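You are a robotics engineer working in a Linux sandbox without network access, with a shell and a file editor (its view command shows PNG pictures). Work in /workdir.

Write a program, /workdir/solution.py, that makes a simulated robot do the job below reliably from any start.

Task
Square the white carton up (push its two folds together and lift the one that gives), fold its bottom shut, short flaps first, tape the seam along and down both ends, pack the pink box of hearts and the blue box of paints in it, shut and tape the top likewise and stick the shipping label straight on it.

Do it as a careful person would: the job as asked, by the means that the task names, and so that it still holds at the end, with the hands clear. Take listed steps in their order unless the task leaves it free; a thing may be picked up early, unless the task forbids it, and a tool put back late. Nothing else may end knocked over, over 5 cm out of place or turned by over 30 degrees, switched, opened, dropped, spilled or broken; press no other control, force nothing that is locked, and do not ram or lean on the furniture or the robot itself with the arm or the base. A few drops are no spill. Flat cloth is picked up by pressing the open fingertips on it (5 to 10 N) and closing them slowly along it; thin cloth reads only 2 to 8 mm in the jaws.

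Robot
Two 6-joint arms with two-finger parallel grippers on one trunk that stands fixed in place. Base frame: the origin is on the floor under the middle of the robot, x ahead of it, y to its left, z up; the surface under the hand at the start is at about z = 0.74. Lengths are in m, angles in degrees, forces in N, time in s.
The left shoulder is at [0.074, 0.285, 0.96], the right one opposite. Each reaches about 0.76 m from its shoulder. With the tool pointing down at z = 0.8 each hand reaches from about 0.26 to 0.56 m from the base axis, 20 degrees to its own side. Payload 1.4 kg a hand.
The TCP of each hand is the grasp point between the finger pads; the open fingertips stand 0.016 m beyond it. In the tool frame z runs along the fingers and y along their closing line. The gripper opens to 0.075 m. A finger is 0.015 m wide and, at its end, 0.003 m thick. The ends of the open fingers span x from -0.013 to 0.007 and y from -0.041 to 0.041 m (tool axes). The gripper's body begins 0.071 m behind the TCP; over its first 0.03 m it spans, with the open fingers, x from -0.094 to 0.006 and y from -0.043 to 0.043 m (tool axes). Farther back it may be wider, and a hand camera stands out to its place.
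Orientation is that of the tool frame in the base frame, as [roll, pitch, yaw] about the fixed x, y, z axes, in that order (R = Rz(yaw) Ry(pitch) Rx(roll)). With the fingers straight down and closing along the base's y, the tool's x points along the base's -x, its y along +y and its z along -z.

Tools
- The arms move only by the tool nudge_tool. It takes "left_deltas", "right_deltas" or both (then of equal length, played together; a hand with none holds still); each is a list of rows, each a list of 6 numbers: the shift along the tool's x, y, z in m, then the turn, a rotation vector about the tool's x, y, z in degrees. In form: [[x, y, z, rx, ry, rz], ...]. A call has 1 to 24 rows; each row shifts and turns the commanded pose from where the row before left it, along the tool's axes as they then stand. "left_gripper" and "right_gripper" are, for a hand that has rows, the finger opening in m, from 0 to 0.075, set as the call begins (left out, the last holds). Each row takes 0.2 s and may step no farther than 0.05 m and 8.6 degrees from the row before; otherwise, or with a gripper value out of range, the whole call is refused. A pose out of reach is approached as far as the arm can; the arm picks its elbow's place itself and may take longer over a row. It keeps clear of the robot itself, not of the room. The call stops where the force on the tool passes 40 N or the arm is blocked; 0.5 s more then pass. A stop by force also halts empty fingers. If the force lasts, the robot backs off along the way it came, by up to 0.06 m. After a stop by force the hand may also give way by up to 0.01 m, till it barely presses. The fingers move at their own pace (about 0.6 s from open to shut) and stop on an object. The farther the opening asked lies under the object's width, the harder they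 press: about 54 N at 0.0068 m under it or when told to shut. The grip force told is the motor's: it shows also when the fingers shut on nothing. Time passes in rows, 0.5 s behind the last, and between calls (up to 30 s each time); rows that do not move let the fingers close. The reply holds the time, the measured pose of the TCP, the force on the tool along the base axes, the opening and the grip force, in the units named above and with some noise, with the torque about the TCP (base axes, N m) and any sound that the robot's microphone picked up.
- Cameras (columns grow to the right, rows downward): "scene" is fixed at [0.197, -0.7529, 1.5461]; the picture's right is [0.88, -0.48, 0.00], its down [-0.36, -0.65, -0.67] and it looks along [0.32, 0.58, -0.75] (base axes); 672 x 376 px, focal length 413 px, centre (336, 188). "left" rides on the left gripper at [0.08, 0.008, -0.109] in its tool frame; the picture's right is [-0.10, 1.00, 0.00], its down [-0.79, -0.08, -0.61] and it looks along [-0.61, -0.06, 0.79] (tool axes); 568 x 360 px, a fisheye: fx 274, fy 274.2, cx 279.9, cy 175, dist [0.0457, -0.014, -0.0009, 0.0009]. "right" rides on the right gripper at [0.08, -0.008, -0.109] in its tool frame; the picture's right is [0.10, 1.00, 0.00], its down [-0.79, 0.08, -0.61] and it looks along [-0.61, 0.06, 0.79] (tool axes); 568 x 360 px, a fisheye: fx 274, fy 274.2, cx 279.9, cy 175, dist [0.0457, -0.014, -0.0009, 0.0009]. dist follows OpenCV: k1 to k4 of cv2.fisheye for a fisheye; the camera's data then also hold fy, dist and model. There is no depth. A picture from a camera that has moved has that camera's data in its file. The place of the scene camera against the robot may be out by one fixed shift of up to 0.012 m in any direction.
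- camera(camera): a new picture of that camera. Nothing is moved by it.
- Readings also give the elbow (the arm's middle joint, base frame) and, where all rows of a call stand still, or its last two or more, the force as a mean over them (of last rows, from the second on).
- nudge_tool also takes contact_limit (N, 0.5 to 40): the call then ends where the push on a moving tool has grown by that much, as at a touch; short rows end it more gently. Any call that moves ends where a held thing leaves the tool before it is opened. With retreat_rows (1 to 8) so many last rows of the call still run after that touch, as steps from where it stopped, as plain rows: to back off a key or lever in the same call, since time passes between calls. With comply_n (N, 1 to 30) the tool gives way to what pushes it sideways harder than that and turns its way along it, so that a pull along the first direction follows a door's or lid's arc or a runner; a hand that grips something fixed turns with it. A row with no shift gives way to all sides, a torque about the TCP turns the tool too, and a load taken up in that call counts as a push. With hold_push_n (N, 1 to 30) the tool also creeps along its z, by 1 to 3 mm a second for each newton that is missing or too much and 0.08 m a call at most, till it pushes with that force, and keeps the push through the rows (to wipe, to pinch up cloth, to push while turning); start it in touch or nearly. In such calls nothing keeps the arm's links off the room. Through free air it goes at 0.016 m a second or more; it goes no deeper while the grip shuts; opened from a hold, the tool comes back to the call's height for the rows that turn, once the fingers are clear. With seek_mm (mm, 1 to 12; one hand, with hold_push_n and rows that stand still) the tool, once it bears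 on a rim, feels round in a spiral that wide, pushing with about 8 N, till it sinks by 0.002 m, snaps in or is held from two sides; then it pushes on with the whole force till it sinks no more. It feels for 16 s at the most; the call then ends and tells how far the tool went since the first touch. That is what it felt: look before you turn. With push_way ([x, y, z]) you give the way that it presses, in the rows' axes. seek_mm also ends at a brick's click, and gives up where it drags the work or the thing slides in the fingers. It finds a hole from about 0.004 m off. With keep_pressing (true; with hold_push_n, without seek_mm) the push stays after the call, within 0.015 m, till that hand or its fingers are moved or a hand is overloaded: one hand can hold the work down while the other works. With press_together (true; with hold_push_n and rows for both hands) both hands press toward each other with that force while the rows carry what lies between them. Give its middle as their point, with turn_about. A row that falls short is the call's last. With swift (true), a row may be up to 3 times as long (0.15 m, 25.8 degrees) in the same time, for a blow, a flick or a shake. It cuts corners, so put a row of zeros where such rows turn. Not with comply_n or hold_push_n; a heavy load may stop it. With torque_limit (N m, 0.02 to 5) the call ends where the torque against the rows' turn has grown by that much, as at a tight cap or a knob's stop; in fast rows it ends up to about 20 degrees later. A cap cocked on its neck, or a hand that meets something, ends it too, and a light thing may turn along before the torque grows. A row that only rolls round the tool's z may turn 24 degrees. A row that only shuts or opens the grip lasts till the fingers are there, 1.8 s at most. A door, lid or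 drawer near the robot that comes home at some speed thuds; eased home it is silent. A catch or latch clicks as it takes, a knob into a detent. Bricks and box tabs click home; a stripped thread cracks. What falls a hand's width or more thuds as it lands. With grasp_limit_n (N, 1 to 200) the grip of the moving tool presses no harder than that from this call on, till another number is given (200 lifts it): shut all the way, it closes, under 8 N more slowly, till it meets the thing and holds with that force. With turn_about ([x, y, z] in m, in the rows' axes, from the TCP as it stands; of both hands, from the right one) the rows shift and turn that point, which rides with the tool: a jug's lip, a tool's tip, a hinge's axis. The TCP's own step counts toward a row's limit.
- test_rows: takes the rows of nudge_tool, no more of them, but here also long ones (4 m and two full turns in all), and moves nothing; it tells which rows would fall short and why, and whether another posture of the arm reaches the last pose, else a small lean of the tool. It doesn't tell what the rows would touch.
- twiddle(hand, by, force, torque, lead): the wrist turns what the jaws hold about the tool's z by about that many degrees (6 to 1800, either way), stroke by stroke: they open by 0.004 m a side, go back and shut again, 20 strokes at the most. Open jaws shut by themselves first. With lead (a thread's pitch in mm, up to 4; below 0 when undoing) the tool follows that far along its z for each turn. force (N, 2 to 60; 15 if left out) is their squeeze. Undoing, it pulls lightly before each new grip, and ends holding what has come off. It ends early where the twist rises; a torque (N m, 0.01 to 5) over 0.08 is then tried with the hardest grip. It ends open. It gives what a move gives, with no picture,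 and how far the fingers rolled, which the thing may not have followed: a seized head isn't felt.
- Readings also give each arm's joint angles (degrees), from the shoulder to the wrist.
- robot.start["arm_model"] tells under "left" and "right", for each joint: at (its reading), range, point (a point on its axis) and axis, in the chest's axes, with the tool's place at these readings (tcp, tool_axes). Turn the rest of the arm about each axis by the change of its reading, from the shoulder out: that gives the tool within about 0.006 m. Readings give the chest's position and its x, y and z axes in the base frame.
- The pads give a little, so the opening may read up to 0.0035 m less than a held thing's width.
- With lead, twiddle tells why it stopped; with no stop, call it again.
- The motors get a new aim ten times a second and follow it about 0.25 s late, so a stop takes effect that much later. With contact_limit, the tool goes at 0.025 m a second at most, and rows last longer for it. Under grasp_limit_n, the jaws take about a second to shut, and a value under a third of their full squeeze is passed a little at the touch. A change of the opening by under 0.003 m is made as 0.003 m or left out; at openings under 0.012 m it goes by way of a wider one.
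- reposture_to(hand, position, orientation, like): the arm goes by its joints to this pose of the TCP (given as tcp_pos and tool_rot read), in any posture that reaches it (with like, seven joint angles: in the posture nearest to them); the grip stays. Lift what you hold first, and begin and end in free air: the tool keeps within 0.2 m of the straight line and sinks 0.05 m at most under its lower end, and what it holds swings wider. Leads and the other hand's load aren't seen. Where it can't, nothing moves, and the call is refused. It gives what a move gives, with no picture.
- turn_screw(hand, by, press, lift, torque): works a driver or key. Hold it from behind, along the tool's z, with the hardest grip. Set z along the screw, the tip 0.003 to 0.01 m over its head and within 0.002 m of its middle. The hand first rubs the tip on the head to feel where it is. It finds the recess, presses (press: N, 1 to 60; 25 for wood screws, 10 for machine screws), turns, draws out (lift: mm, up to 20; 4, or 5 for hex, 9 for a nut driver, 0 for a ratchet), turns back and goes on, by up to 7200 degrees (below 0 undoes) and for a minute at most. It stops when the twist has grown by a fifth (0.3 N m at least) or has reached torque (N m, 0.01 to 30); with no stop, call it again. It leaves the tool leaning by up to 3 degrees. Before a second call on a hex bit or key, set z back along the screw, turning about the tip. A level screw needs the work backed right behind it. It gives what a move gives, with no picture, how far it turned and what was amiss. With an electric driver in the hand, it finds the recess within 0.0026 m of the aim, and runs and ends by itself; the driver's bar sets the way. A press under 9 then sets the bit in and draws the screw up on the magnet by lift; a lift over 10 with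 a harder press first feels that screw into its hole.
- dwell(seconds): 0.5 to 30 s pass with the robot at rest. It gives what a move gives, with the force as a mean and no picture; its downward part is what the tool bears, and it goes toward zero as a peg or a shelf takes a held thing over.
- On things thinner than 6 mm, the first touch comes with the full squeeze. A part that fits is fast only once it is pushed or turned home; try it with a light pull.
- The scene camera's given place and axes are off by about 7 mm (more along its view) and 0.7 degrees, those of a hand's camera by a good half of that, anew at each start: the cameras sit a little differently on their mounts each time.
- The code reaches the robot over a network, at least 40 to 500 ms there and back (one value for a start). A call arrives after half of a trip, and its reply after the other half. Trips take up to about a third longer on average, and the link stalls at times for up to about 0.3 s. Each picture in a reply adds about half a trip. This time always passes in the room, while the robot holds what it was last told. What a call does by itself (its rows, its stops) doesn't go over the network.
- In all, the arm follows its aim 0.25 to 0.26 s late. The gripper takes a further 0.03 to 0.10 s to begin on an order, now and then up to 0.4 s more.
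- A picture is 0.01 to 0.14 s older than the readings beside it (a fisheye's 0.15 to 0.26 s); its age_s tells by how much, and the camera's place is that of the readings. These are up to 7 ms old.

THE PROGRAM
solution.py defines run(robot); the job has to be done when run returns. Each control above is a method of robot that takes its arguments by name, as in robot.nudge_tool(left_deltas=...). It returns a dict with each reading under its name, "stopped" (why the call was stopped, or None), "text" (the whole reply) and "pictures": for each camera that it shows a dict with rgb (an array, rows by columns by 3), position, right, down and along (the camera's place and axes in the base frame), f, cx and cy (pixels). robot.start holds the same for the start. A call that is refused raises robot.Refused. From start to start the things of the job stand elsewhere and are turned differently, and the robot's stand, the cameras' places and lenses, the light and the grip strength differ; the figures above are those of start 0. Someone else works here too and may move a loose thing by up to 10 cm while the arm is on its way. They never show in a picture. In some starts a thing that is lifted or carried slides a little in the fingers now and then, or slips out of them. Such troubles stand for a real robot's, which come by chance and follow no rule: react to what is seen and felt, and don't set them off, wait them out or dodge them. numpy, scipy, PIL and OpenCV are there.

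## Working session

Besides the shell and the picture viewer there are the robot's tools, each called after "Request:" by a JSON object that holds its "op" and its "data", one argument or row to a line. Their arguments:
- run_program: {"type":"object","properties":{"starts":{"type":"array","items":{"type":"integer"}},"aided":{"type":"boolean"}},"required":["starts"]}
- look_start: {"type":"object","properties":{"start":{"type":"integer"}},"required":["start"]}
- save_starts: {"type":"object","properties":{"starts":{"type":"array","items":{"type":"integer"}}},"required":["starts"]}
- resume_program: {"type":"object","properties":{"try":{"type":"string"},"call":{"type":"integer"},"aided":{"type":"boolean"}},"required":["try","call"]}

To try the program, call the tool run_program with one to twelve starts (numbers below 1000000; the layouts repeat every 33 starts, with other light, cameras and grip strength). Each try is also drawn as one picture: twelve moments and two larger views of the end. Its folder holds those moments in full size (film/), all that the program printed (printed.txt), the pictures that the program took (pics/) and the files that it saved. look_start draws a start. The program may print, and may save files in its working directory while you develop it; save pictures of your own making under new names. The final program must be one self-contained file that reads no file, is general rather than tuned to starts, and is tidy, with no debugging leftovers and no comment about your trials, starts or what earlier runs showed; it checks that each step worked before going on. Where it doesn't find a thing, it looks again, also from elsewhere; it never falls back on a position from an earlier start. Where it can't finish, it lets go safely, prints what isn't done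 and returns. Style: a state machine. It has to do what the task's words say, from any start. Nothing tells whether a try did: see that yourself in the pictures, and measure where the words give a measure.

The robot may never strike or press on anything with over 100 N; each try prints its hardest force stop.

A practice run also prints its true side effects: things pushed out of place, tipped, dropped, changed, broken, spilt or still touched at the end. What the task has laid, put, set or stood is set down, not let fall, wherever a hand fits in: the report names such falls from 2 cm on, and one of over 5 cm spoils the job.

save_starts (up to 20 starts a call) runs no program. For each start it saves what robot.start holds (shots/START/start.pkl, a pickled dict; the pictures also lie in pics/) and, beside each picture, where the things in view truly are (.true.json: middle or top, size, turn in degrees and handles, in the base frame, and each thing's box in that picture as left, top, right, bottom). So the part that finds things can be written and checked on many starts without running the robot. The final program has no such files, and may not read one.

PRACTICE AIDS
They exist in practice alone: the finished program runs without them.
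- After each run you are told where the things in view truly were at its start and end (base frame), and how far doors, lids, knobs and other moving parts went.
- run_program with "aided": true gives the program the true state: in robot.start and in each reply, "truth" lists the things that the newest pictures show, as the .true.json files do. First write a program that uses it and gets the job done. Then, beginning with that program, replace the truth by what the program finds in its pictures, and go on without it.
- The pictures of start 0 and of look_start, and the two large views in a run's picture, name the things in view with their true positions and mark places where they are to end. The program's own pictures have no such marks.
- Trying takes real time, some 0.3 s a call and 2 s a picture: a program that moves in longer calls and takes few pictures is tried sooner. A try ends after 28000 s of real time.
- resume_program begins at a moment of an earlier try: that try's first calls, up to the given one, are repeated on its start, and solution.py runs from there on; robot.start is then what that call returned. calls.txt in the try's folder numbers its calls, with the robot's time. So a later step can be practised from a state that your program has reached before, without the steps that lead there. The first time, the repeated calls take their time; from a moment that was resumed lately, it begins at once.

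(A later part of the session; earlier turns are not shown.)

View /workdir/runs/110_start88/film.png

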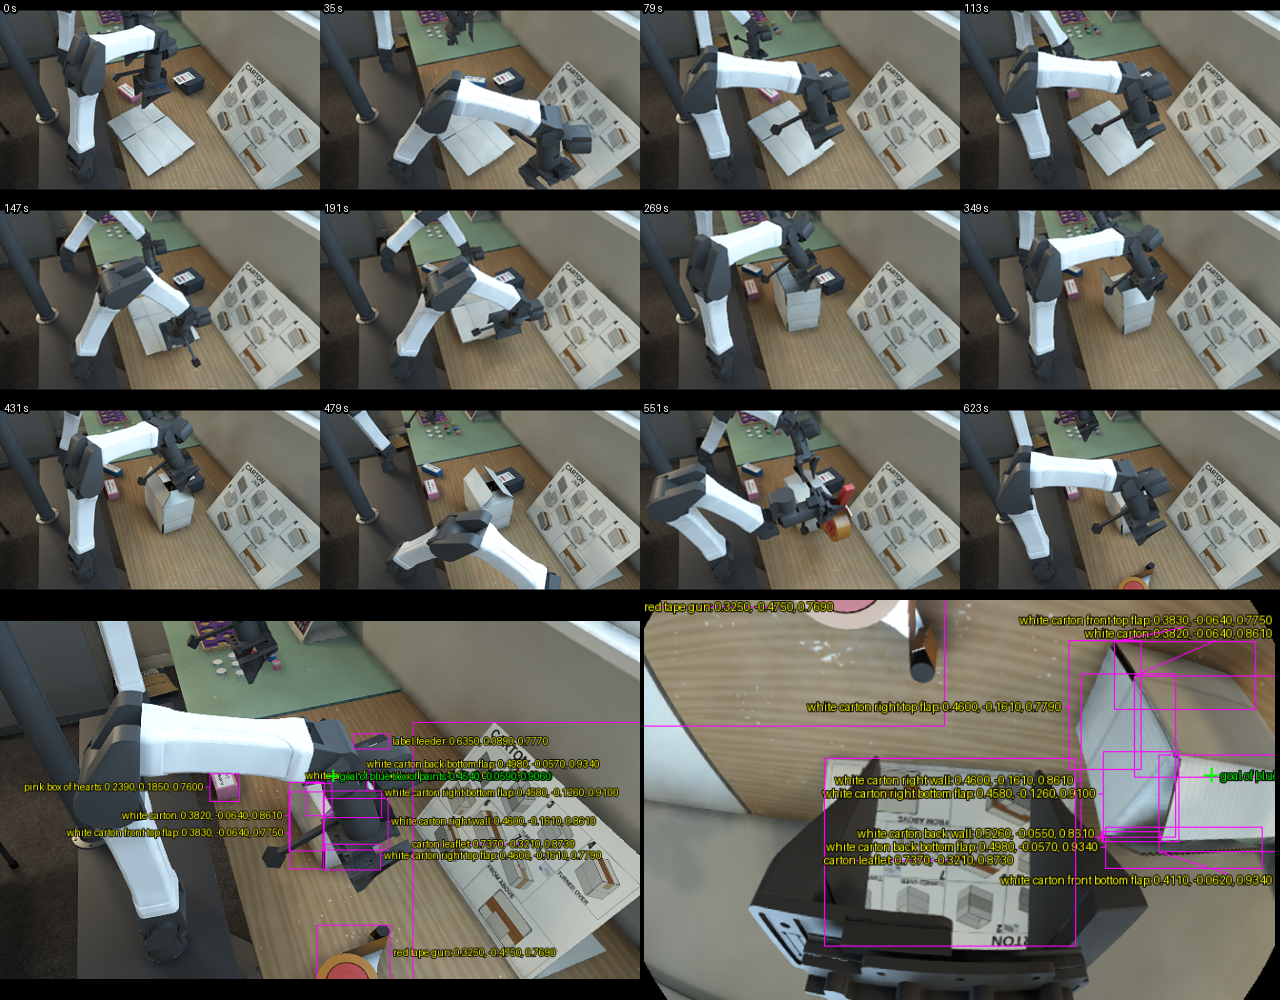

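```bash
cd /workdir && ls && cmp solution.py prog.py && echo same && cat rs
```

```text
__pycache__
a1.txt
a2.txt
body.py
build.sh
cam.py
ctl.py
dev.py
dry.py
dryrun.py
e1.py
e2.py
e3.py
ed.py
exp.py
fitbox.py
found.pkl
fr.pkl
freeba.py
gc
geo.py
keep
kin.py
lay.py
lg
lib.py
lint.py
lp
lt
mem.txt
mkposes.py
mkposes2.py
mont.py
offl.py
ov.py
pics
plan.py
poses.pkl
pr
prog.py
pv.py
reach.py
rs
runs
shots
show.py
sm
solution.py
src
start0
steps.py
t1.py
t10.py
t11.py
t12.py
t13.py
t14.py
t15.py
t16.py
t17.py
t18.py
t19.py
t2.py
t20.py
t21.py
t22.py
t23.py
t24.py
t25.py
t26.py
t27.py
t28.py
t29.py
t3.py
t30.py
t31.py
t32.py
t33.py
t34.py
t35.py
t36.py
t37.py
t38.py
t39.py
t4.py
t40.py
t41.py
t42.py
t43.py
t44.py
t45.py
t46.py
t47.py
t48.py
t49.py
t5.py
t50.py
t51.py
t52.py
t53.py
t54.py
t55.py
t56.py
t57.py
t58.py
t59.py
t6.py
t7.py
t8.py
t9.py
v
x1.py
x2.py
x3.py
x60.py
same
#!/bin/bash
# ./rs run call [extra go() arguments]
cat > solution.py <<F
import sys; sys.path.insert(0,'/workdir')
from ${M:-dev} import *
def run(robot): go(robot,${1:+resume=('$1',$2),}$3)
F
```

```bash
cd /workdir && cat src/b_arms.py
```

```text
# ---------------------------------------------------------------- arms

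STIFFNESS = np.radians([80, 80, 80, 10, 10, 10])  # N m a degree
FLEX = vec(0.04, 0.04, 0.04, 0.6, 0.6, 0.6)  # degrees a N m that the motors' readings miss
FRICTION = vec(0.3, 0.7, 1.0, 0.9, 0.55, 0.58)  # degrees
TRIM_LIMIT = vec(3, 4.5, 4, 14, 12, 12)
MOST_LEAD = 0.078  # a command much farther ahead of the tool counts as a blocked arm
ASTRAY = 0.05
FORCE_STEP = 1.5  # how much a push may grow in a row
HAND_WEIGHT, HAND_CENTRE = 9.5, vec(-0.04, 0, -0.11)
ARM_GUARD = 0.01
ELBOW_ROOM = 0.035
PAPER = vec(0.96, 1, 1)  # the colour of the palest things in a balanced picture
SIGHT = vec(-0.37, 0, 0.93)  # the middle of a hand camera's free view, in the tool frame


class Slipped(Setback):
    """What a hand carried has left it, above a known point."""

    def __init__(self, name, point):
        super().__init__(f'the {name} slipped out of the hand')
        self.name, self.point = name, point


@dataclass
class Aim:
    """The tool point `at` is to be at p, with the tool turned R, pushing with `force`.

    Along the direction `soft` the place is left to what the tool touches.
    """
    p: np.ndarray
    R: np.ndarray
    at: np.ndarray = field(default_factory=TIP.copy)
    force: np.ndarray = field(default_factory=ZERO.copy)
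    soft: np.ndarray = None

    @property
    def tcp(self):
        return self.p - self.R @ self.at

    def by(self, shift):
        return replace(self, p=self.p + shift)

    def back(self, distance):
        return self.by(-distance * self.R[:, 2])

    def pushing(self, force, soft=None):
        return replace(self, force=force, soft=soft)


@dataclass
class Load:
    """What a hand carries, in the tool frame."""
    name: str
    weight: float
    centre: np.ndarray
    spheres: np.ndarray


class Arm:
    """One arm: where it truly is, and which commands bring its soft joints to an aim."""

    def __init__(self, name, start):
        self.name, self.side = name, SIDES[name]
        self.offset, self.trim, self.sense = np.zeros((3, 6))
        self.base = ZERO, np.eye(3)
        self.friction = FRICTION.copy()
        self.load = self.aim = self.way_back = None
        self.adrift = False
        self.read(start)
        self.command, self.aim = self.reading, self.here()
        picture, (p, R) = start['pictures'][name], self.reading
        self.given_mount = R.T @ (picture['position'] - p), R.T @ camera_axes(picture)
        self.mount = self.given_mount

    def read(self, reply):
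        turned = Rotation.from_euler('xyz', reply[self.name + '_tool_rot'], degrees=True)
        self.reading = np.array(reply[self.name + '_tcp_pos']), turned.as_matrix()
        self.gap, self.squeeze = reply[self.name + '_finger_gap'], reply[self.name + '_gripper_force']
        self.locate()

    def locate(self):
        self.q = self.true_angles(inverse(self.side, *self.reading)[0])
        self.p, self.R = self.pose(self.q)

    def pose(self, q):
        p, R = forward(self.side, q)
        return self.base[0] + p @ self.base[1].T, self.base[1] @ R

    def solve(self, aim):
        return inverse(self.side, (aim.tcp - self.base[0]) @ self.base[1], self.base[1].T @ aim.R)

    def true_angles(self, read):
        q = read + self.offset
        return q - FLEX * (self.hand_torque(q) + self.work_torque(q, self.aim))

    def torque(self, q, at, force):
        p, R = forward(self.side, q)
        return force @ jacobian(self.side, q, p + R @ at)[:3]

    def hand_torque(self, q):
        return self.torque(q, HAND_CENTRE, HAND_WEIGHT * Z)

    def work_torque(self, q, aim):
        carrying = self.torque(q, self.load.centre, self.load.weight * Z) if self.load else 0
        return carrying + (self.torque(q, aim.at, aim.force) if aim else 0)

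    def point(self, at=TIP):
        return self.p + self.R @ at

    def faces(self, point):
        return unit((point - self.point(self.mount[0])) @ self.R) @ SIGHT > cos(48)

    def leaning(self, p, lean, bearing=0):
        """Fingers down at p, their closing line across a bearing, leant away from the shoulder for reach."""
        return turn(np.cross(unit((p - shoulder(self.side)) * LEVEL), Z), lean) @ tool(bearing, 0)

    def eased(self, aim, margin=6):
        """The aim leant away from the shoulder just as far as the arm's reach needs."""
        axis = np.cross(unit((aim.p - shoulder(self.side)) * LEVEL), Z)
        return max((replace(aim, R=turn(axis, lean) @ aim.R) for lean in range(0, 45, 2)),
                   key=lambda each: min(self.margin(each), margin))

    def here(self, at=TIP):
        return Aim(self.point(at), self.R, at)

    def posture(self, q):
        return Aim(*self.pose(q), ZERO)

    def angles(self, aim):
        """The posture for an aim. Where the joints' range ends, the place is kept rather than the turn."""
        low, high = LOWER + self.offset + vec(2, 2, 17, 2, 2, 2), UPPER + self.offset - 2
        q = self.solve(aim)[0]
        if ((low < q) & (q < high)).all():
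            return q
        q, weights = np.clip(q, low, high), vec(20, 20, 20, 1, 1, 1)
        for _ in range(5):
            p, R = self.pose(q)
            missing = np.r_[aim.p - p - R @ aim.at, np.radians(R @ turn_between(R, aim.R))]
            slopes = np.vstack([weights[:, None] * jacobian(self.side, q, p + R @ aim.at), 0.1 * np.eye(6)])
            q = q + np.degrees(lsq_linear(slopes, np.r_[weights * missing, np.zeros(6)],
                                          np.radians([low - q, high - q]), method='bvls').x)
        return q

    def margin(self, *aims):
        """How many degrees the joints stay inside their range at these aims."""
        least = []
        for aim in aims:
            q, margin = self.solve(aim)
            least.append(min(margin + 4, (q - self.offset - LOWER).min(), (UPPER + self.offset - q).min()))
        return min(least)

    def hand(self, gap=None):
        hand = hand_spheres(self.gap if gap is None else gap)
        return np.vstack([hand, self.load.spheres]) if self.load else hand

    def spheres(self, q=None, gap=None):
        return placed(arm_spheres(self.side, self.q if q is None else q, self.hand(gap)), *self.base)

    def as_read(self, q=None, gap=None):
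        """The arm's spheres where the robot itself takes them to be, as it keeps the arms apart."""
        return arm_spheres(self.side, (self.q if q is None else q) - self.offset, self.hand(gap))

    def yielded(self, aim, lead=0.0):
        if aim.soft is None:
            return aim
        ahead = (self.point(aim.at) - aim.p) @ aim.soft + lead * np.sign(aim.force @ aim.soft)
        return aim.by(aim.soft * np.clip(ahead, -0.02, 0.02))

    def between(self, a, b, share, by_joints):
        if by_joints:
            p, R = self.pose(self.angles(a) * (1 - share) + self.angles(b) * share)
            p = p + R @ b.at
        else:
            p, R = (a.tcp + a.R @ b.at) * (1 - share) + b.p * share, a.R @ turn(turn_between(a.R, b.R), share)
        return Aim(p, R, b.at, a.force * (1 - share) + b.force * share)

    def motor_angles(self, q, aim, allowance=0.0):
        """The command under which the arm bears its load and an aim's push at the true angles q."""
        work = self.work_torque(q, aim)
        lead = work / STIFFNESS + allowance
        lead *= MOST_LEAD / max(norm(forward(self.side, q + lead)[0] - forward(self.side, q)[0]), MOST_LEAD)
        q = q - self.offset + FLEX * (work + self.hand_torque(q)) + lead
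        return np.clip(q, LOWER + 1 + vec(0, 0, 15, 0, 0, 0), UPPER - 1)

    def commands(self, aims):
        """Joint commands for a way, with an allowance for sag and for friction."""
        resting, self.sense = self.q, np.zeros(6)
        commands = [inverse(self.side, *self.command)[0]]
        for aim in aims:
            q = self.angles(aim)
            if norm(turn_between(self.pose(q)[1], aim.R)) > 16:
                raise Setback(f'the {self.name} hand cannot reach {aim.p.round(2)}')
            moves = np.abs(q - resting) > 0.12
            self.sense, resting = np.where(moves, np.sign(q - resting), self.sense), np.where(moves, q, resting)
            commands.append(self.motor_angles(q, aim, self.trim + self.friction * self.sense))
        return commands


def stride(a, b, step, angle):
    """How many rows it takes from pose a to pose b."""
    return max(1, int(np.ceil(max(norm(b[0] - a[0]) / step, norm(turn_between(a[1], b[1])) / angle))))


class Rig:
    """Both arms and the cameras."""

    def __init__(self, robot):
        self.robot = robot
        self.arms = {name: Arm(name, robot.start) for name in SIDES}
        self.left, self.right = self.arms.values()
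        self.scene_pose, self.gains = None, {}
        self.obstacles = {'table': Block(vec(0.7, 0, TABLE - 0.1), vec(1.2, 3, 0.2))}
        self.heard = ''
        self.random = np.random.default_rng(0)

    def other(self, arm):
        return self.left if arm is self.right else self.right

    def call(self, control, **arguments):
        try:
            reply = getattr(self.robot, control)(**arguments)
        except self.robot.Refused as refusal:
            raise Setback(f'{control} was refused: {refusal}')
        for arm in self.arms.values():
            arm.read(reply)
        self.heard += ''.join(line for line in reply['text'].splitlines() if line.startswith('heard'))
        return reply

    def send(self, poses, jaws, **options):
        """Plays commanded poses as rows; tells why they were stopped, if they were."""
        for first in range(0, len(next(iter(poses.values()))), 24):
            arguments = {name + '_gripper': float(np.clip(gap, 0, OPEN)) for name, gap in jaws.items()}
            for name, way in poses.items():
                way = [self.arms[name].command] + way[first:first + 24]
                arguments[name + '_deltas'] = [[*map(float, R.T @ (p2 - p)), *map(float, turn_between(R, R2))]
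                                               for (p, R), (p2, R2) in zip(way, way[1:])]
            reply = self.call('nudge_tool', **arguments, **options)
            for name, way in poses.items():
                self.arms[name].command = way[first:first + 24][-1]
            if reply['stopped'] or 'hand out of reach' in reply['text']:
                for arm in map(self.arms.get, SIDES if reply['stopped'] else poses):
                    arm.command, arm.adrift = arm.reading, not reply['stopped']
                return reply['stopped'] or 'a hand fell short of its way'
        return None

    def way_points(self, legs, step, angle, by_joints):
        """Aims at even steps along the legs, equally many for each hand."""
        points = {name: [] for name in legs}
        last = {name: self.arms[name].yielded(self.arms[name].aim) for name in legs}
        for k in range(max(map(len, legs.values()))):
            goal = {name: self.arms[name].yielded(way[min(k, len(way) - 1)], 0.002) for name, way in legs.items()}
            count = max(max(stride((last[name].tcp, last[name].R), (aim.tcp, aim.R), step, angle),
                            int((norm(aim.force) - norm(last[name].force)) / FORCE_STEP)) for name, aim in goal.items())
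            for name, aim in goal.items():
                points[name] += [self.arms[name].between(last[name], aim, (i + 1) / count, by_joints)
                                 for i in range(count)]
            last = goal
        return points

    def poses(self, points, still):
        commands = {name: self.arms[name].commands(aims) for name, aims in points.items()}
        poses = {name: [] for name in points}
        for k in range(len(next(iter(points.values())))):
            count = max(stride(forward(SIDES[name], way[k]), forward(SIDES[name], way[k + 1]), 0.044, 7.8)
                        for name, way in commands.items())
            count = max(count, *(int(np.abs(way[k + 1] - way[k]).max() / 10) + 1 for way in commands.values()))
            for name, way in commands.items():
                poses[name] += zip(*forward(SIDES[name], np.linspace(way[k], way[k + 1], count + 1)[1:]))
        return {name: way + way[-1:] * still for name, way in poses.items()}

    def move(self, left=None, right=None, times=1, gain=0.7, step=0.03, angle=6, still=2, free=False,
             by_joints=False, jaws=None, retries=2):
        """Takes each hand through its aims, then trims its commands by `gain` of what is missing.

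        A free move starts untrimmed. `times` repeats the last aim.
        """
        legs = {name: way if isinstance(way, list) else [way] for name, way in zip(SIDES, (left, right)) if way}
        arms = [self.arms[name] for name in legs]
        for _ in range(times):
            points = self.way_points(legs, step, angle, by_joints)
            before = {arm.name: arm.q for arm in arms}
            for arm in arms:
                arm.trim = arm.trim * (not free)
            poses = self.poses(points, still)
            for arm in arms:
                legs[arm.name] = legs[arm.name][-1:]
                arm.aim = legs[arm.name][0]
            stopped = self.send(poses, jaws or {})
            if stopped:
                return self.after_stop(stopped, retries, gain=gain, step=step, jaws=jaws)
            if free and any(norm(arm.point(arm.aim.at) - arm.aim.p) > ASTRAY for arm in arms):
                return self.after_straying(arms, retries, by_joints=by_joints, jaws=jaws)
            for arm in arms:
                missing = arm.angles(arm.yielded(arm.aim)) - arm.q
                if not free:
                    arm.trim = np.clip(arm.trim + gain * missing, -TRIM_LIMIT, TRIM_LIMIT)
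                elif still >= 3 and not arm.load:
                    lag = np.clip(missing * arm.sense, -0.6, 0.6) * (np.abs(arm.q - before[arm.name]) > 1.5)
                    arm.friction = np.clip(arm.friction + 0.25 * lag, 0.4 * FRICTION, 1.8 * FRICTION)

    def after_stop(self, reason, retries, **options):
        """A stop drops both hands' commands. Card that springs out of empty jaws, a command that has run too far
        ahead, or the jolt of a touch that was meant, is no reason to end a move."""
        goals, harmless = {name: arm.aim for name, arm in self.arms.items()}, 'held thing' in reason
        for arm in self.arms.values():
            meant, arm.aim = arm.aim.force.any() and 'its limit' in reason, arm.here(arm.aim.at)
            if arm.load and 'held thing' in reason and f'{arm.name} hand' in reason:
                arm.load, lost = None, arm.load
                raise Slipped(lost.name, arm.point(lost.centre))
            if (meant or 'blocked' in reason) and f'{arm.name} hand' in reason:
                goals[arm.name] = replace(goals[arm.name], force=0.8 * goals[arm.name].force)
                arm.trim, retries, harmless = 0.3 * arm.trim, retries - 1, True
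        if retries > 0 and harmless:
            return self.move(**goals, **options, retries=retries - 1)
        for arm in self.arms.values():
            arm.trim = np.zeros(6)
        raise Setback(reason)

    def after_straying(self, arms, retries, **options):
        """A hand that ends far from its aim may have another command than thought."""
        goals = {arm.name: arm.aim for arm in arms}
        for arm in arms:
            self.anchor(arm)
        if retries <= 0:
            raise Setback('a hand does not get to its aim')
        self.move(**goals, **options, free=True, retries=retries - 2)

    def grip(self, limit=200, **gaps):
        stopped = self.send({name: [self.arms[name].command] for name in gaps}, gaps, grasp_limit_n=limit)
        if stopped:
            self.after_stop(stopped, 0)

    def draw_back(self):
        """Draws both hands back from whatever they may touch; empty jaws let go first."""
        for arm in self.arms.values():
            arm.aim, arm.trim = arm.here(), np.zeros(6)
            if arm.adrift:
                self.anchor(arm)
        self.move(self.left.aim, self.right.aim, free=True, still=4,
                  jaws={name: arm.gap + 0.024 for name, arm in self.arms.items()
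                        if not arm.load and (arm.gap < 0.012 or arm.squeeze > 2)})
        for arm in self.arms.values():
            if not arm.load and self.room(arm.spheres()) < 0:
                self.step_clear(arm, [arm.aim.back(back) for back in (0.03, 0.06)])
        for arm in 3 * list(self.arms.values()):
            if self.clearance(arm, arm.q) < ELBOW_ROOM:
                self.step_clear(arm, [arm.here().back(back).by(vec(*shift, up)) for back, up, *shift in
                                      product((0, 0.03), (0.01, 0.04), (-0.015, 0, 0.015), (-0.015, 0, 0.015))])

    def step_clear(self, arm, aims):
        """Takes a hand to that one of some near aims which leaves it the most room, as far as it gets."""
        aims = [aim for aim in aims if arm.margin(aim) > 2]
        if aims:
            room = self.clearance(arm, np.array([arm.angles(aim) for aim in aims]))
            with suppress(Setback):
                self.move(**{arm.name: aims[np.argmax(room)]}, free=True)
            if arm.adrift:
                self.anchor(arm)

    def anchor(self, arm):
        """Makes the commanded pose known again after a row fell short."""
        p, R = arm.reading
        self.call('reposture_to', hand=arm.name, position=p.tolist(),
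                  orientation=Rotation.from_matrix(R).as_euler('xyz', degrees=True).tolist())
        arm.command, arm.adrift, arm.aim = (p, R), False, arm.here()

    def room(self, spheres, ignore=()):
        """How far an arm's spheres, from the forearm on, are from the robot's body and from the obstacles."""
        lower = spheres[..., 6:, :]
        blocks = ROBOT_BODY + [block for name, block in self.obstacles.items() if name not in ignore]
        return np.min([(block.distance(lower[..., :3]) - lower[..., 3]).min(-1) for block in blocks], 0)

    def clearance(self, arm, q, ignore=(), other_q=None):
        apart = sphere_gap(arm.as_read(q), self.other(arm).as_read(other_q)) - ARM_GUARD
        return np.minimum(apart, self.room(arm.spheres(q), ignore))

    def route(self, arm, goal, ignore):
        """Postures that lead round the obstacles to the goal, and how far the way cuts into them."""
        def judge(vias):
            ends = np.broadcast_to([arm.q, goal], (len(vias), 2, 6))
            corners = np.concatenate([ends[:, :1], vias, ends[:, 1:]], 1)
            way = np.linspace(corners[:, :-1], corners[:, 1:], 8, endpoint=False, axis=2).reshape(len(vias), -1, 6)
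            gaps, tcp = self.clearance(arm, way, ignore), forward(arm.side, way)[0]
            wanted = np.minimum(ELBOW_ROOM, (at_ends + 0.25 * norm(tcp[:, :, None] - end_points)).min(-1) - 0.004)
            lack = np.maximum(wanted - gaps, 0).max(1)
            length = np.abs(np.diff(corners, axis=1)).max(2).sum(1) / 400 + norm(np.diff(tcp, axis=1)).sum(1) / 2
            return lack, 100 * lack + length + bool(arm.load) * tcp[..., 2].mean(1)

        at_ends = self.clearance(arm, np.array([arm.q, goal]), ignore)
        end_points = forward(arm.side, np.array([arm.q, goal]))[0]
        best, spread = np.linspace(arm.q, goal, 4)[1:3], np.full((2, 6), 22.0)
        lack = judge(best[None])[0][0]
        if lack == 0:
            return [], 0
        for _ in range(16 if arm.load else 8):
            noise = self.random.normal(size=(60, 2, 6)) + self.random.normal(size=(60, 1, 6))
            vias = np.clip(best + 0.7 * spread * noise, LOWER + vec(90, 45, 35, 10, 15, 10), UPPER - 10)
            vias[0] = best
            lacks, costs = judge(vias)
            elite = np.argsort(costs)[:8]
            best, lack, spread = vias[elite[0]], lacks[elite[0]], 0.5 * spread + 0.5 * vias[elite].std(0)
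        return [arm.posture(q) for q in best], lack

    def travel(self, left=None, right=None, jaws=None, ignore=()):
        """Takes the hands through free air, round the known things and each other."""
        goals = {name: aim for name, aim in zip(SIDES, (left, right)) if aim}
        options = dict(free=True, by_joints=True, step=0.045, angle=8, still=3)
        for name in goals:
            if self.arms[name].adrift:
                self.anchor(self.arms[name])
        ends = {name: self.arms[name].angles(aim) for name, aim in goals.items()}
        if len(goals) == 2:
            ways = [np.linspace(arm.q, ends[name], 16) for name, arm in self.arms.items()]
            gaps = np.minimum(self.clearance(self.left, ways[0], ignore, ways[1]),
                              self.clearance(self.right, ways[1], ignore, ways[0]))
            if gaps.min() >= min(ELBOW_ROOM, gaps[0], gaps[-1]) - 0.002:
                return self.move(**goals, jaws=jaws, **options)

        def blocked(name):
            arm = self.arms[name]
            return -sphere_gap(arm.as_read(ends[name]), self.other(arm).as_read())

        for name in sorted(goals, key=blocked):
            arm = self.arms[name]
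            vias, lack = self.route(arm, ends[name], ignore)
            if lack > ELBOW_ROOM:
                raise Setback(f'the {name} hand has no free way')
            self.move(**{name: vias + [goals[name]]}, jaws={name: jaws[name]} if name in (jaws or {}) else None,
                      **options)

    def vantage(self, arm, point, views, way=None):
        """A free posture from which a hand's camera sees a point: along a way, or from another side than the views."""
        q = self.random.uniform(LOWER + vec(75, 50, 30, 12, 20, 12), UPPER - vec(100, 40, 35, 12, 20, 12), (40000, 6))
        p, R = arm.pose(q)
        sight = point - p - R @ arm.mount[0]
        ray = unit(sight)
        cost = (6 * norm(np.einsum('ni,nij->nj', ray, R) - SIGHT) + 8 * np.abs(norm(sight) - 0.34)
                + 2 * (np.abs(ray[:, 2] + 0.72) if way is None else 2 * norm(ray - way)) + np.abs(q - arm.q).max(1) / 200)
        for view in views:
            cost += 0.8 * np.exp(-4 * norm(ray - unit(point - view.position)) ** 2)
        best = np.argsort(cost)[:300]
        room = self.clearance(arm, q[best])
        return arm.posture(q[best[np.argmin(cost[best] + 100 * np.maximum(0.05 - room, 0))]])

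    def look(self, camera):
        picture = self.robot.camera(camera=camera)['pictures'][camera]
        view = View(camera, picture, np.vstack([arm.spheres() for arm in self.arms.values()]))
        view.balance(self.gains.get(camera, 1))
        if camera in self.arms:
            arm = self.arms[camera]
            R = view.axes @ arm.given_mount[1].T
            view.read = inverse(arm.side, view.position - R @ arm.given_mount[0], R)[0]
        self.place(view)
        return view

    def balance(self, views):
        """Learns each camera's colour cast from the palest parts of its pictures, and takes it out."""
        for camera in {view.camera for view in views}:
            own = [view for view in views if view.camera == camera]
            gains = PAPER / np.median([view.palest() for view in own], 0)
            self.gains[camera] = self.gains.get(camera, 1) * gains
            for view in own:
                view.balance(gains)

    def place(self, view):
        """Gives a view its calibrated pose."""
        if view.camera in self.arms:
            arm = self.arms[view.camera]
            view.q = arm.true_angles(view.read)
            p, R = arm.pose(view.q)
            view.position, view.axes = p + R @ arm.mount[0], R @ arm.mount[1]
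        elif self.scene_pose:
            view.position, view.axes = self.scene_pose
```

```bash
cd /workdir && ls runs | tail -15; ls runs/110*88* | head; sed -n 255,295p runs/110*88*/calls.txt | cut -c1-260
```

```text
107_start78
108_start78
109_start77
110_start79
110_start80
110_start81
110_start82
110_start83
110_start84
110_start85
110_start86
110_start87
110_start88
110_start89
110_start90
calls.txt
film
film.png
pics
printed.txt
solution.py
255 516.3 s nudge_tool
256 517.7 s nudge_tool
257 522.7 s nudge_tool
258 522.9 s camera
259 523.3 s camera
260 523.6 s camera
261 525.7 s nudge_tool
262 527.1 s nudge_tool
263 528.4 s nudge_tool
264 529.7 s nudge_tool
265 531.3 s nudge_tool
266 536.9 s nudge_tool
267 540.1 s nudge_tool
268 543.8 s nudge_tool
269 546.3 s nudge_tool
270 548.3 s nudge_tool
271 550.8 s nudge_tool
272 552.8 s nudge_tool
273 555.3 s nudge_tool
274 557.4 s nudge_tool
275 559.9 s nudge_tool
276 561.9 s nudge_tool
277 564.3 s nudge_tool
278 566.4 s nudge_tool
279 568.8 s nudge_tool
280 570.9 s nudge_tool
281 573.4 s nudge_tool
282 575.4 s nudge_tool
283 577.9 s nudge_tool
284 579.9 s nudge_tool
285 582.4 s nudge_tool
286 584.5 s nudge_tool
287 586.9 s nudge_tool
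288 589.0 s nudge_tool
289 591.5 s nudge_tool
290 593.5 s nudge_tool
291 599.1 s nudge_tool
292 601.1 s nudge_tool
293 602.7 s nudge_tool
294 604.0 s nudge_tool
295 605.4 s nudge_tool
```

```bash
cd /workdir && cat src/j_closing.py
```

```text
# ---------------------------------------------------------------- folding and taping

class Folding:
    """Folds the upper flaps in. The walls give more easily than the flaps, so a hand always steadies them."""

    def __init__(self, scene):
        self.scene, self.rig = scene, scene.rig
        self.left, self.right = self.rig.left, self.rig.right

    @staticmethod
    def pad(R, way, gap):
        """The tip of the finger whose pad faces along a way."""
        return TIP - np.sign(way @ R[:, 1]) * gap / 2 * Y

    def push_flap(self, arm, hinge, way, R):
        """Folds a short flap with a finger's pad, while the other hand bears against the push."""
        at, other = self.pad(R, way, 0.06), self.rig.other(arm)
        hold = other.aim

        def both(angle):
            push = 4.5 * min(1, 0.3 + angle / 30) * (cos(angle) * way - sin(angle) * Z)
            return {arm.name: Aim(hinge + 0.05 * (sin(angle) * way + cos(angle) * Z), R, at, push),
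                    other.name: hold.pushing(hold.force - 3 * np.clip(min(angle / 15, 1.2 * cos(angle)), 0, 1) * way)}

        self.rig.move(**{arm.name: Aim(hinge - 0.02 * way + 0.052 * Z, R, at)}, jaws={arm.name: 0.06})
        for angles in np.array_split(np.linspace(0, 112, 13), 3):
            self.rig.move(**in_step(*map(both, angles)), gain=0.3)
        end = arm.here(at)
        self.rig.move(**{arm.name: [end.by(0.02 * Z), replace(end, p=at_height(end.p, hinge[2] + 0.06))],
                         other.name: hold}, free=True)

    @staticmethod
    def end_hinges(carton):
        """The hinges of the short flaps, each with the way the hand is turned there."""
        forward = tool(carton.state[2] + 90, 20)
        return [(carton.at(side * (HALF_LENGTH - CARD / 2), 0, -0.004), R)
                for side, R in ((-1, turn(carton.v, -22) @ forward), (1, forward @ turn(Y, -8)))]

    def hover(self, carton):
        (left_hinge, left_R), (right_hinge, right_R) = self.end_hinges(carton)
        self.rig.travel(Aim(left_hinge + 0.095 * Z - 0.02 * carton.u, left_R, self.pad(left_R, carton.u, 0.06)),
                        Aim(right_hinge + 0.095 * Z, right_R), jaws=dict.fromkeys(SIDES, 0.06))

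    def short_flaps(self, carton):
        rig, u = self.rig, carton.u
        (left_hinge, left_R), (right_hinge, right_R) = self.end_hinges(carton)
        pinch = Aim(right_hinge + 0.035 * Z, right_R)
        self.hover(carton)
        rig.move(right=pinch, times=2)
        rig.grip(right=0)
        rig.move(right=pinch.pushing(-3 * Z), gain=0)
        self.push_flap(self.left, left_hinge, u, left_R)
        stop = Aim(left_hinge - 0.004 * u - 0.015 * Z, left_R)
        rig.move(left=[stop.by(0.065 * Z - 0.036 * u), stop.by(-0.021 * u)], jaws={'left': 0}, free=True)
        rig.move(left=stop)
        rig.move(right=pinch.by(0.01 * Z), gain=0, jaws={'right': 0.06}, still=4)
        self.push_flap(self.right, right_hinge, -u, right_R)
        rig.move([stop.by(0.005 * Z - 0.026 * u), stop.by(0.075 * Z - 0.046 * u)], pinch.by(0.055 * Z + 0.04 * u),
                 free=True)

    @staticmethod
    def straddle(carton, name, roll, gap, inset=0.014, up=0.0, press=0.0):
        """Jaws round the end of a long flap, the inner finger on the short flap. Rolling them folds the long one."""
        side, tilt = SIDES[name], 68
        roll = max(roll, 15) if name == 'right' else roll
        level = tool(azimuth(side * carton.u) + 0.15 * roll * (name == 'left'), tilt)
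        at = vec(0.007, -np.sign(side * carton.v @ level[:, 1]) * gap / 2, 0.016 - 0.035 / sin(tilt))
        return Aim(carton.at(-side * LENGTH / 2, side * (0.071 - inset), up - 0.002 + 0.008 * sin(roll)),
                   level @ turn(Z, roll), at, -press * Z, Z if press > 3 else None)

    def long_flaps(self, carton):
        """Folds both long flaps so far that they hold the short ones down when they have sprung back.

        That twists the carton on the table a little; gives how it is to be expected.
        """
        rig = self.rig

        def both(*arguments, **options):
            return [self.straddle(carton, name, *arguments, **options) for name in SIDES]

        above = both(0, 0.05, 0.025, 0.045)
        rig.travel(*(aim.back(0.02).by(0.055 * Z) for aim in above), jaws=dict.fromkeys(SIDES, 0.05))
        rig.move(*(aim.back(0.02).by(0.045 * Z) for aim in above))
        rig.move(*above)
        rig.move(*both(0, 0.05, 0.025, press=3), gain=0.3)
        rig.move(*both(0, 0.05, 0.025, press=7), gain=0.5)
        rig.move(*both(0, 0.022, press=7), jaws=dict.fromkeys(SIDES, 0.022), gain=0.5)
        with suppress(Setback):  # Also after a stop the jaws leave by the way below, as any other may hook a flap.
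            for roll, gap, inset in ((20, 0.022, 0.014), (40, 0.028, 0.017), (58, 0.032, 0.018), (74, 0.032, 0.021),
                                     (86, 0.026, 0.029)):
                rig.move(*both(roll, gap, inset, press=8), gain=0.4, jaws=dict.fromkeys(SIDES, gap))
        for arm in rig.arms.values():
            arm.trim = np.zeros(6)
        rig.move(*both(60, 0.046, 0.03, 0.008), jaws=dict.fromkeys(SIDES, 0.046), gain=0.3)
        rig.move(*([aim.back(0.055), aim.back(0.06).by(0.05 * Z)] for aim in both(52, 0.046, 0.028, 0.008)), free=True)
        return replace(carton, state=np.r_[carton.state[:4] + vec(0, 0, 5, 0), HALF_IN])

    @staticmethod
    def behind_flap(carton, name, angle, out=0.0):
        """Shut fingertips on the outside of a long flap that stands at an angle."""
        side = SIDES[name]
        way = side * carton.v
        outward = sin(angle) * Z - cos(angle) * way
        hinge = carton.at(-side * 0.03 * (max(angle, 40) - 30) / 60, -side * WIDTH / 2)
        return Aim(hinge + 0.052 * (sin(angle) * way + cos(angle) * Z) + (0.005 + out) * outward,
                   tool(azimuth(side * carton.u), 52), force=-(out == 0) * min(angle / 12, 6) * outward)

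    def press_long_flaps(self, carton):
        """Each hand pushes a long flap right down, against the push of the other, so that both stay nearly shut."""
        rig, start = self.rig, min(carton.flaps[2:].min(), 40)

        def both(angle, out=0.0, up=0.0):
            return {name: arm.eased(self.behind_flap(carton, name, angle, out).by(up * Z), 14)
                    for name, arm in rig.arms.items()}

        rig.travel(**both(start, 0.016, 0.035), jaws=dict.fromkeys(SIDES, 0))
        rig.move(**both(start, 0.012))
        for angles in np.array_split(np.linspace(start, 92, 12), 4):
            rig.move(**in_step(*map(both, angles)), gain=0.3, step=0.015)
        rig.move(**in_step(both(70, 0.006), both(45, 0.012), both(45, 0.05)), free=True)

    def clasp(self, carton):
        """The left fingertips straddle both long flaps and press them shut."""
        rig = self.rig

        def hold(up, press=0.0):
            across = carton.slot.mean() * min(up / 0.06, 1)
            return Aim(carton.at(-0.024, across, up), tool(carton.state[2], 45), force=-press * Z)

        rig.travel(right=rest('right').by(-0.1 * Y))
        rig.travel(left=hold(0.095), jaws={'left': OPEN})
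        rig.move(left=hold(0.07), times=2)
        rig.move(left=hold(0.03, 3), gain=0.2)
        for up, press, gap in ((0.02, 6, 0.06), (0.008, 9, 0.044)):
            rig.move(left=hold(up, press), jaws={'left': gap}, gain=0)
        rig.move(left=hold(0.005).pushing(-14 * Z, Z), gain=0, times=2)
        if self.left.point()[2] > carton.rim[2] + 0.02:
            raise Setback('the long flaps do not go down')

    def unclasp(self):
        self.rig.move(left=self.left.here().by(0.09 * Z), jaws={'left': OPEN}, free=True)


ROLLER_RADIUS, TAPE_DOWN = 0.013, 0.054
ROLLER_AT_WALL = HALF_LENGTH + ROLLER_RADIUS
LEAST_TAPE = vec(0.034, 0.18, 0.034)
# How far beyond its aim the loaded arm carries the roller across the seam, at the right wall and on the top.
ROLLER_DRIFT = {'bottom up': (-0.002, -0.002), 'upright': (0.007, 0.002)}


class Taping:
    """Runs the gun's roller up the right wall, along the seam and down the left wall of the shut carton.

    The arms cross at the left wall. A choice says how: the slant of the grip, the gun's last pitch,
    and the place (along, across) and turn (bearing, tilt, roll) of the left fingertips that hold the carton down.
    """

    def __init__(self, scene, choice):
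        self.rig, self.carton = scene.rig, scene.carton
        self.left, self.right = self.rig.left, self.rig.right
        self.slant, self.pitch = choice[:2]
        self.hold = Aim(self.carton.at(*choice[2:4], 0.003), tool(self.carton.state[2] + choice[4], *choice[5:]))
        self.grip = gun_grasp(ZERO, self.slant, True).R

    @classmethod
    def planned(cls, scene):
        choice, _ = refine(lambda trial: -cls(scene, trial).leeway(), vec(0, 82, 0.02, -0.03, 30, 26, -60),
                           vec(-12, 76, -0.02, -0.045, -10, 10, -90), vec(18, 85, 0.05, 0.01, 80, 31, 0), scene.rig.random)
        return cls(scene, choice)

    def leeway(self):
        """How well the joints keep in their range and the arms clear of all else; 1 is enough."""
        left, right, wall = self.left, self.right, ROLLER_AT_WALL
        alone = [self.roller(*pose) for pose in ((wall + 0.02, -0.06, -15), (0.06, 0.015, -12), (-0.06, 0.015, 40),
                                                 (-0.14, -0.05, 26))]
        crossed = [self.roller(-0.1, 0.012, self.pitch, (-1, -6)), self.roller(-wall - 0.004, -0.016, self.pitch),
                   self.roller(0.008 - wall, -TAPE_DOWN, self.pitch, (5, -1.5))]
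        rights, lefts = ([arm.angles(aim) for aim in aims] for arm, aims in ((right, crossed), (left, [self.hold])))
        rights += [right.motor_angles(q, aim) + right.offset for q, aim in zip(rights, crossed)]
        lefts += [left.motor_angles(lefts[0], self.hold.pushing(-13 * Z)) + left.offset]
        taper = right.as_read(np.array(rights), 0.022)
        gun = np.array([placed(GRIPS['gun'].load.spheres, aim.tcp, aim.R @ self.grip.T) for aim in crossed])
        terms = vec(right.margin(*alone, *crossed) / 4, left.margin(self.hold) / 4,
                    (sphere_gap(left.as_read(np.array(lefts), 0)[:, None], taper).min() + 0.004) / 0.012,
                    sphere_gap(left.spheres(lefts[0], 0), gun).min() / 0.012,
                    (self.rig.room(taper, ['carton', 'gun']).min() + 0.022) / 0.012,
                    (self.rig.room(gun, ['carton', 'gun']).min() + 0.005) / 0.008)
        return -np.log(np.exp(-2 * terms).sum()) / 2

    def roller(self, along, up, pitch, push=(0, 0), soft=None):
        """The roller's middle by the carton's rim. The gun points down, pitched toward the right."""
        u, drift = self.carton.u, np.interp(pitch, (-15, 5), ROLLER_DRIFT[self.carton.stance])
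        gun = frame(-self.carton.v, sin(pitch) * u - cos(pitch) * Z)
        return Aim(self.carton.at(along, -drift, up), gun @ self.grip, GUN_ROLLER @ self.grip, push[0] * u + push[1] * Z, soft)

    def roll(self, *arguments, gain=0.5, **options):
        """Moves the roller slowly; tells where it has got to, along the seam and above the rim."""
        self.rig.move(right=self.roller(*arguments, **options), gain=gain, step=0.008, angle=4)
        return np.array([self.carton.u, Z]) @ (self.right.point(self.right.aim.at) - self.carton.rim)

    def up_right_wall(self):
        """The roller is already rising as it meets the wall, since rolling back would cut the tape."""
        u, wall = self.carton.u, ROLLER_AT_WALL
        self.rig.travel(right=self.roller(wall + 0.055, -0.04, -15))
        for out, below in ((0.025, 0.014), (0.02, 0.012), (0.012, 0.006)):
            self.roll(wall + out, -TAPE_DOWN - below, -15)
        self.roll(wall, -TAPE_DOWN + 0.004, -15, (-5, 0), gain=0.2)
        for up in (-0.032, -0.014):
            along, _ = self.roll(wall, up, -15, (-5, 0), u, gain=0.3)
        self.roll(along, -0.008, -15, (-1.5, 0), gain=0.3)
        if not any(self.roll(along, 0.018, -15, (0, 1), gain=0.7)[1] > 0.014 for _ in range(4)):
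            raise Setback('the roller does not get over the rim')
        self.roll(along - 0.02, 0.018, -15, (-1, 0))
        self.roll(along - 0.025, 0.015, -15, (0, -8), gain=0.3)
        self.roll(0.06, 0.015, -12, (-1.5, -10), Z)

    def along_seam(self):
        here = self.left.here()
        self.rig.move(left=[here.by(0.02 * Z), here.by(0.04 * Z - 0.15 * self.carton.u)], free=True)
        self.rig.travel(left=aside('left'), jaws={'left': 0})
        for along, pitch in ((0.03, -5), (-0.005, 5), (-0.035, 20), (-0.06, 40), (-0.078, 60), (-0.086, self.pitch)):
            self.roll(along, 0.015, pitch, (-1.5, -10 if pitch < 50 else -7), Z)

    def down_left_wall(self):
        rig, hold, pitch, wall, u = self.rig, self.hold, self.pitch, ROLLER_AT_WALL, self.carton.u
        rig.travel(left=hold.by(0.03 * Z))
        rig.move(left=hold.by(0.012 * Z))
        rig.move(left=hold.pushing(-5 * Z), gain=0)
        rig.move(left=self.left.here().pushing(-2 * u - 13 * Z), gain=0)
        top = (self.right.point(self.right.aim.at) - self.carton.rim)[2]
        for goal in np.arange(-0.094, -0.14, -0.006):
            along, up = self.roll(goal, top, pitch, (-1, -5), gain=0)
            if up < top - 0.005:
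                break
        if not any(self.roll(min(along, -wall), -0.016, pitch, (0, -0.5), gain=0.4)[1] < -0.009 for _ in range(4)):
            raise Setback('the roller does not get over the rim')
        for goal, push in ((-0.022, 3), (-0.028, 5), (-0.04, 5), (-0.05, 5), (-TAPE_DOWN, 5)):
            along, up = self.roll(-wall, goal, pitch, (push, -1.5), u, gain=0.3)
            if up > goal + 0.02:
                raise Setback('the roller does not get down the wall')
        self.roll(along, up, pitch, (0, -1), gain=0)
        rig.move(left=hold.by(0.03 * Z), free=True)
        rig.travel(left=aside('left'))
        return along

    def cut(self, along):
        """Pitches the blade against the tape, then takes the gun away."""
        self.rig.heard = ''
        self.rig.move(right=[self.roller(along - 0.004, -TAPE_DOWN, pitch) for pitch in (60, 45, 30)], free=True)
        for out, up in ((0.02, -0.05), (0.02, 0.06), (0.05, 0.11)):
            if up < 0.1 or 'snap' not in self.rig.heard:
                self.rig.move(right=self.roller(along - out, up, 26), free=True)
        if 'snap' not in self.rig.heard:
            raise Setback('the tape is not cut')

    def lay(self):
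        self.up_right_wall()
        self.along_seam()
        self.cut(self.down_left_wall())
```

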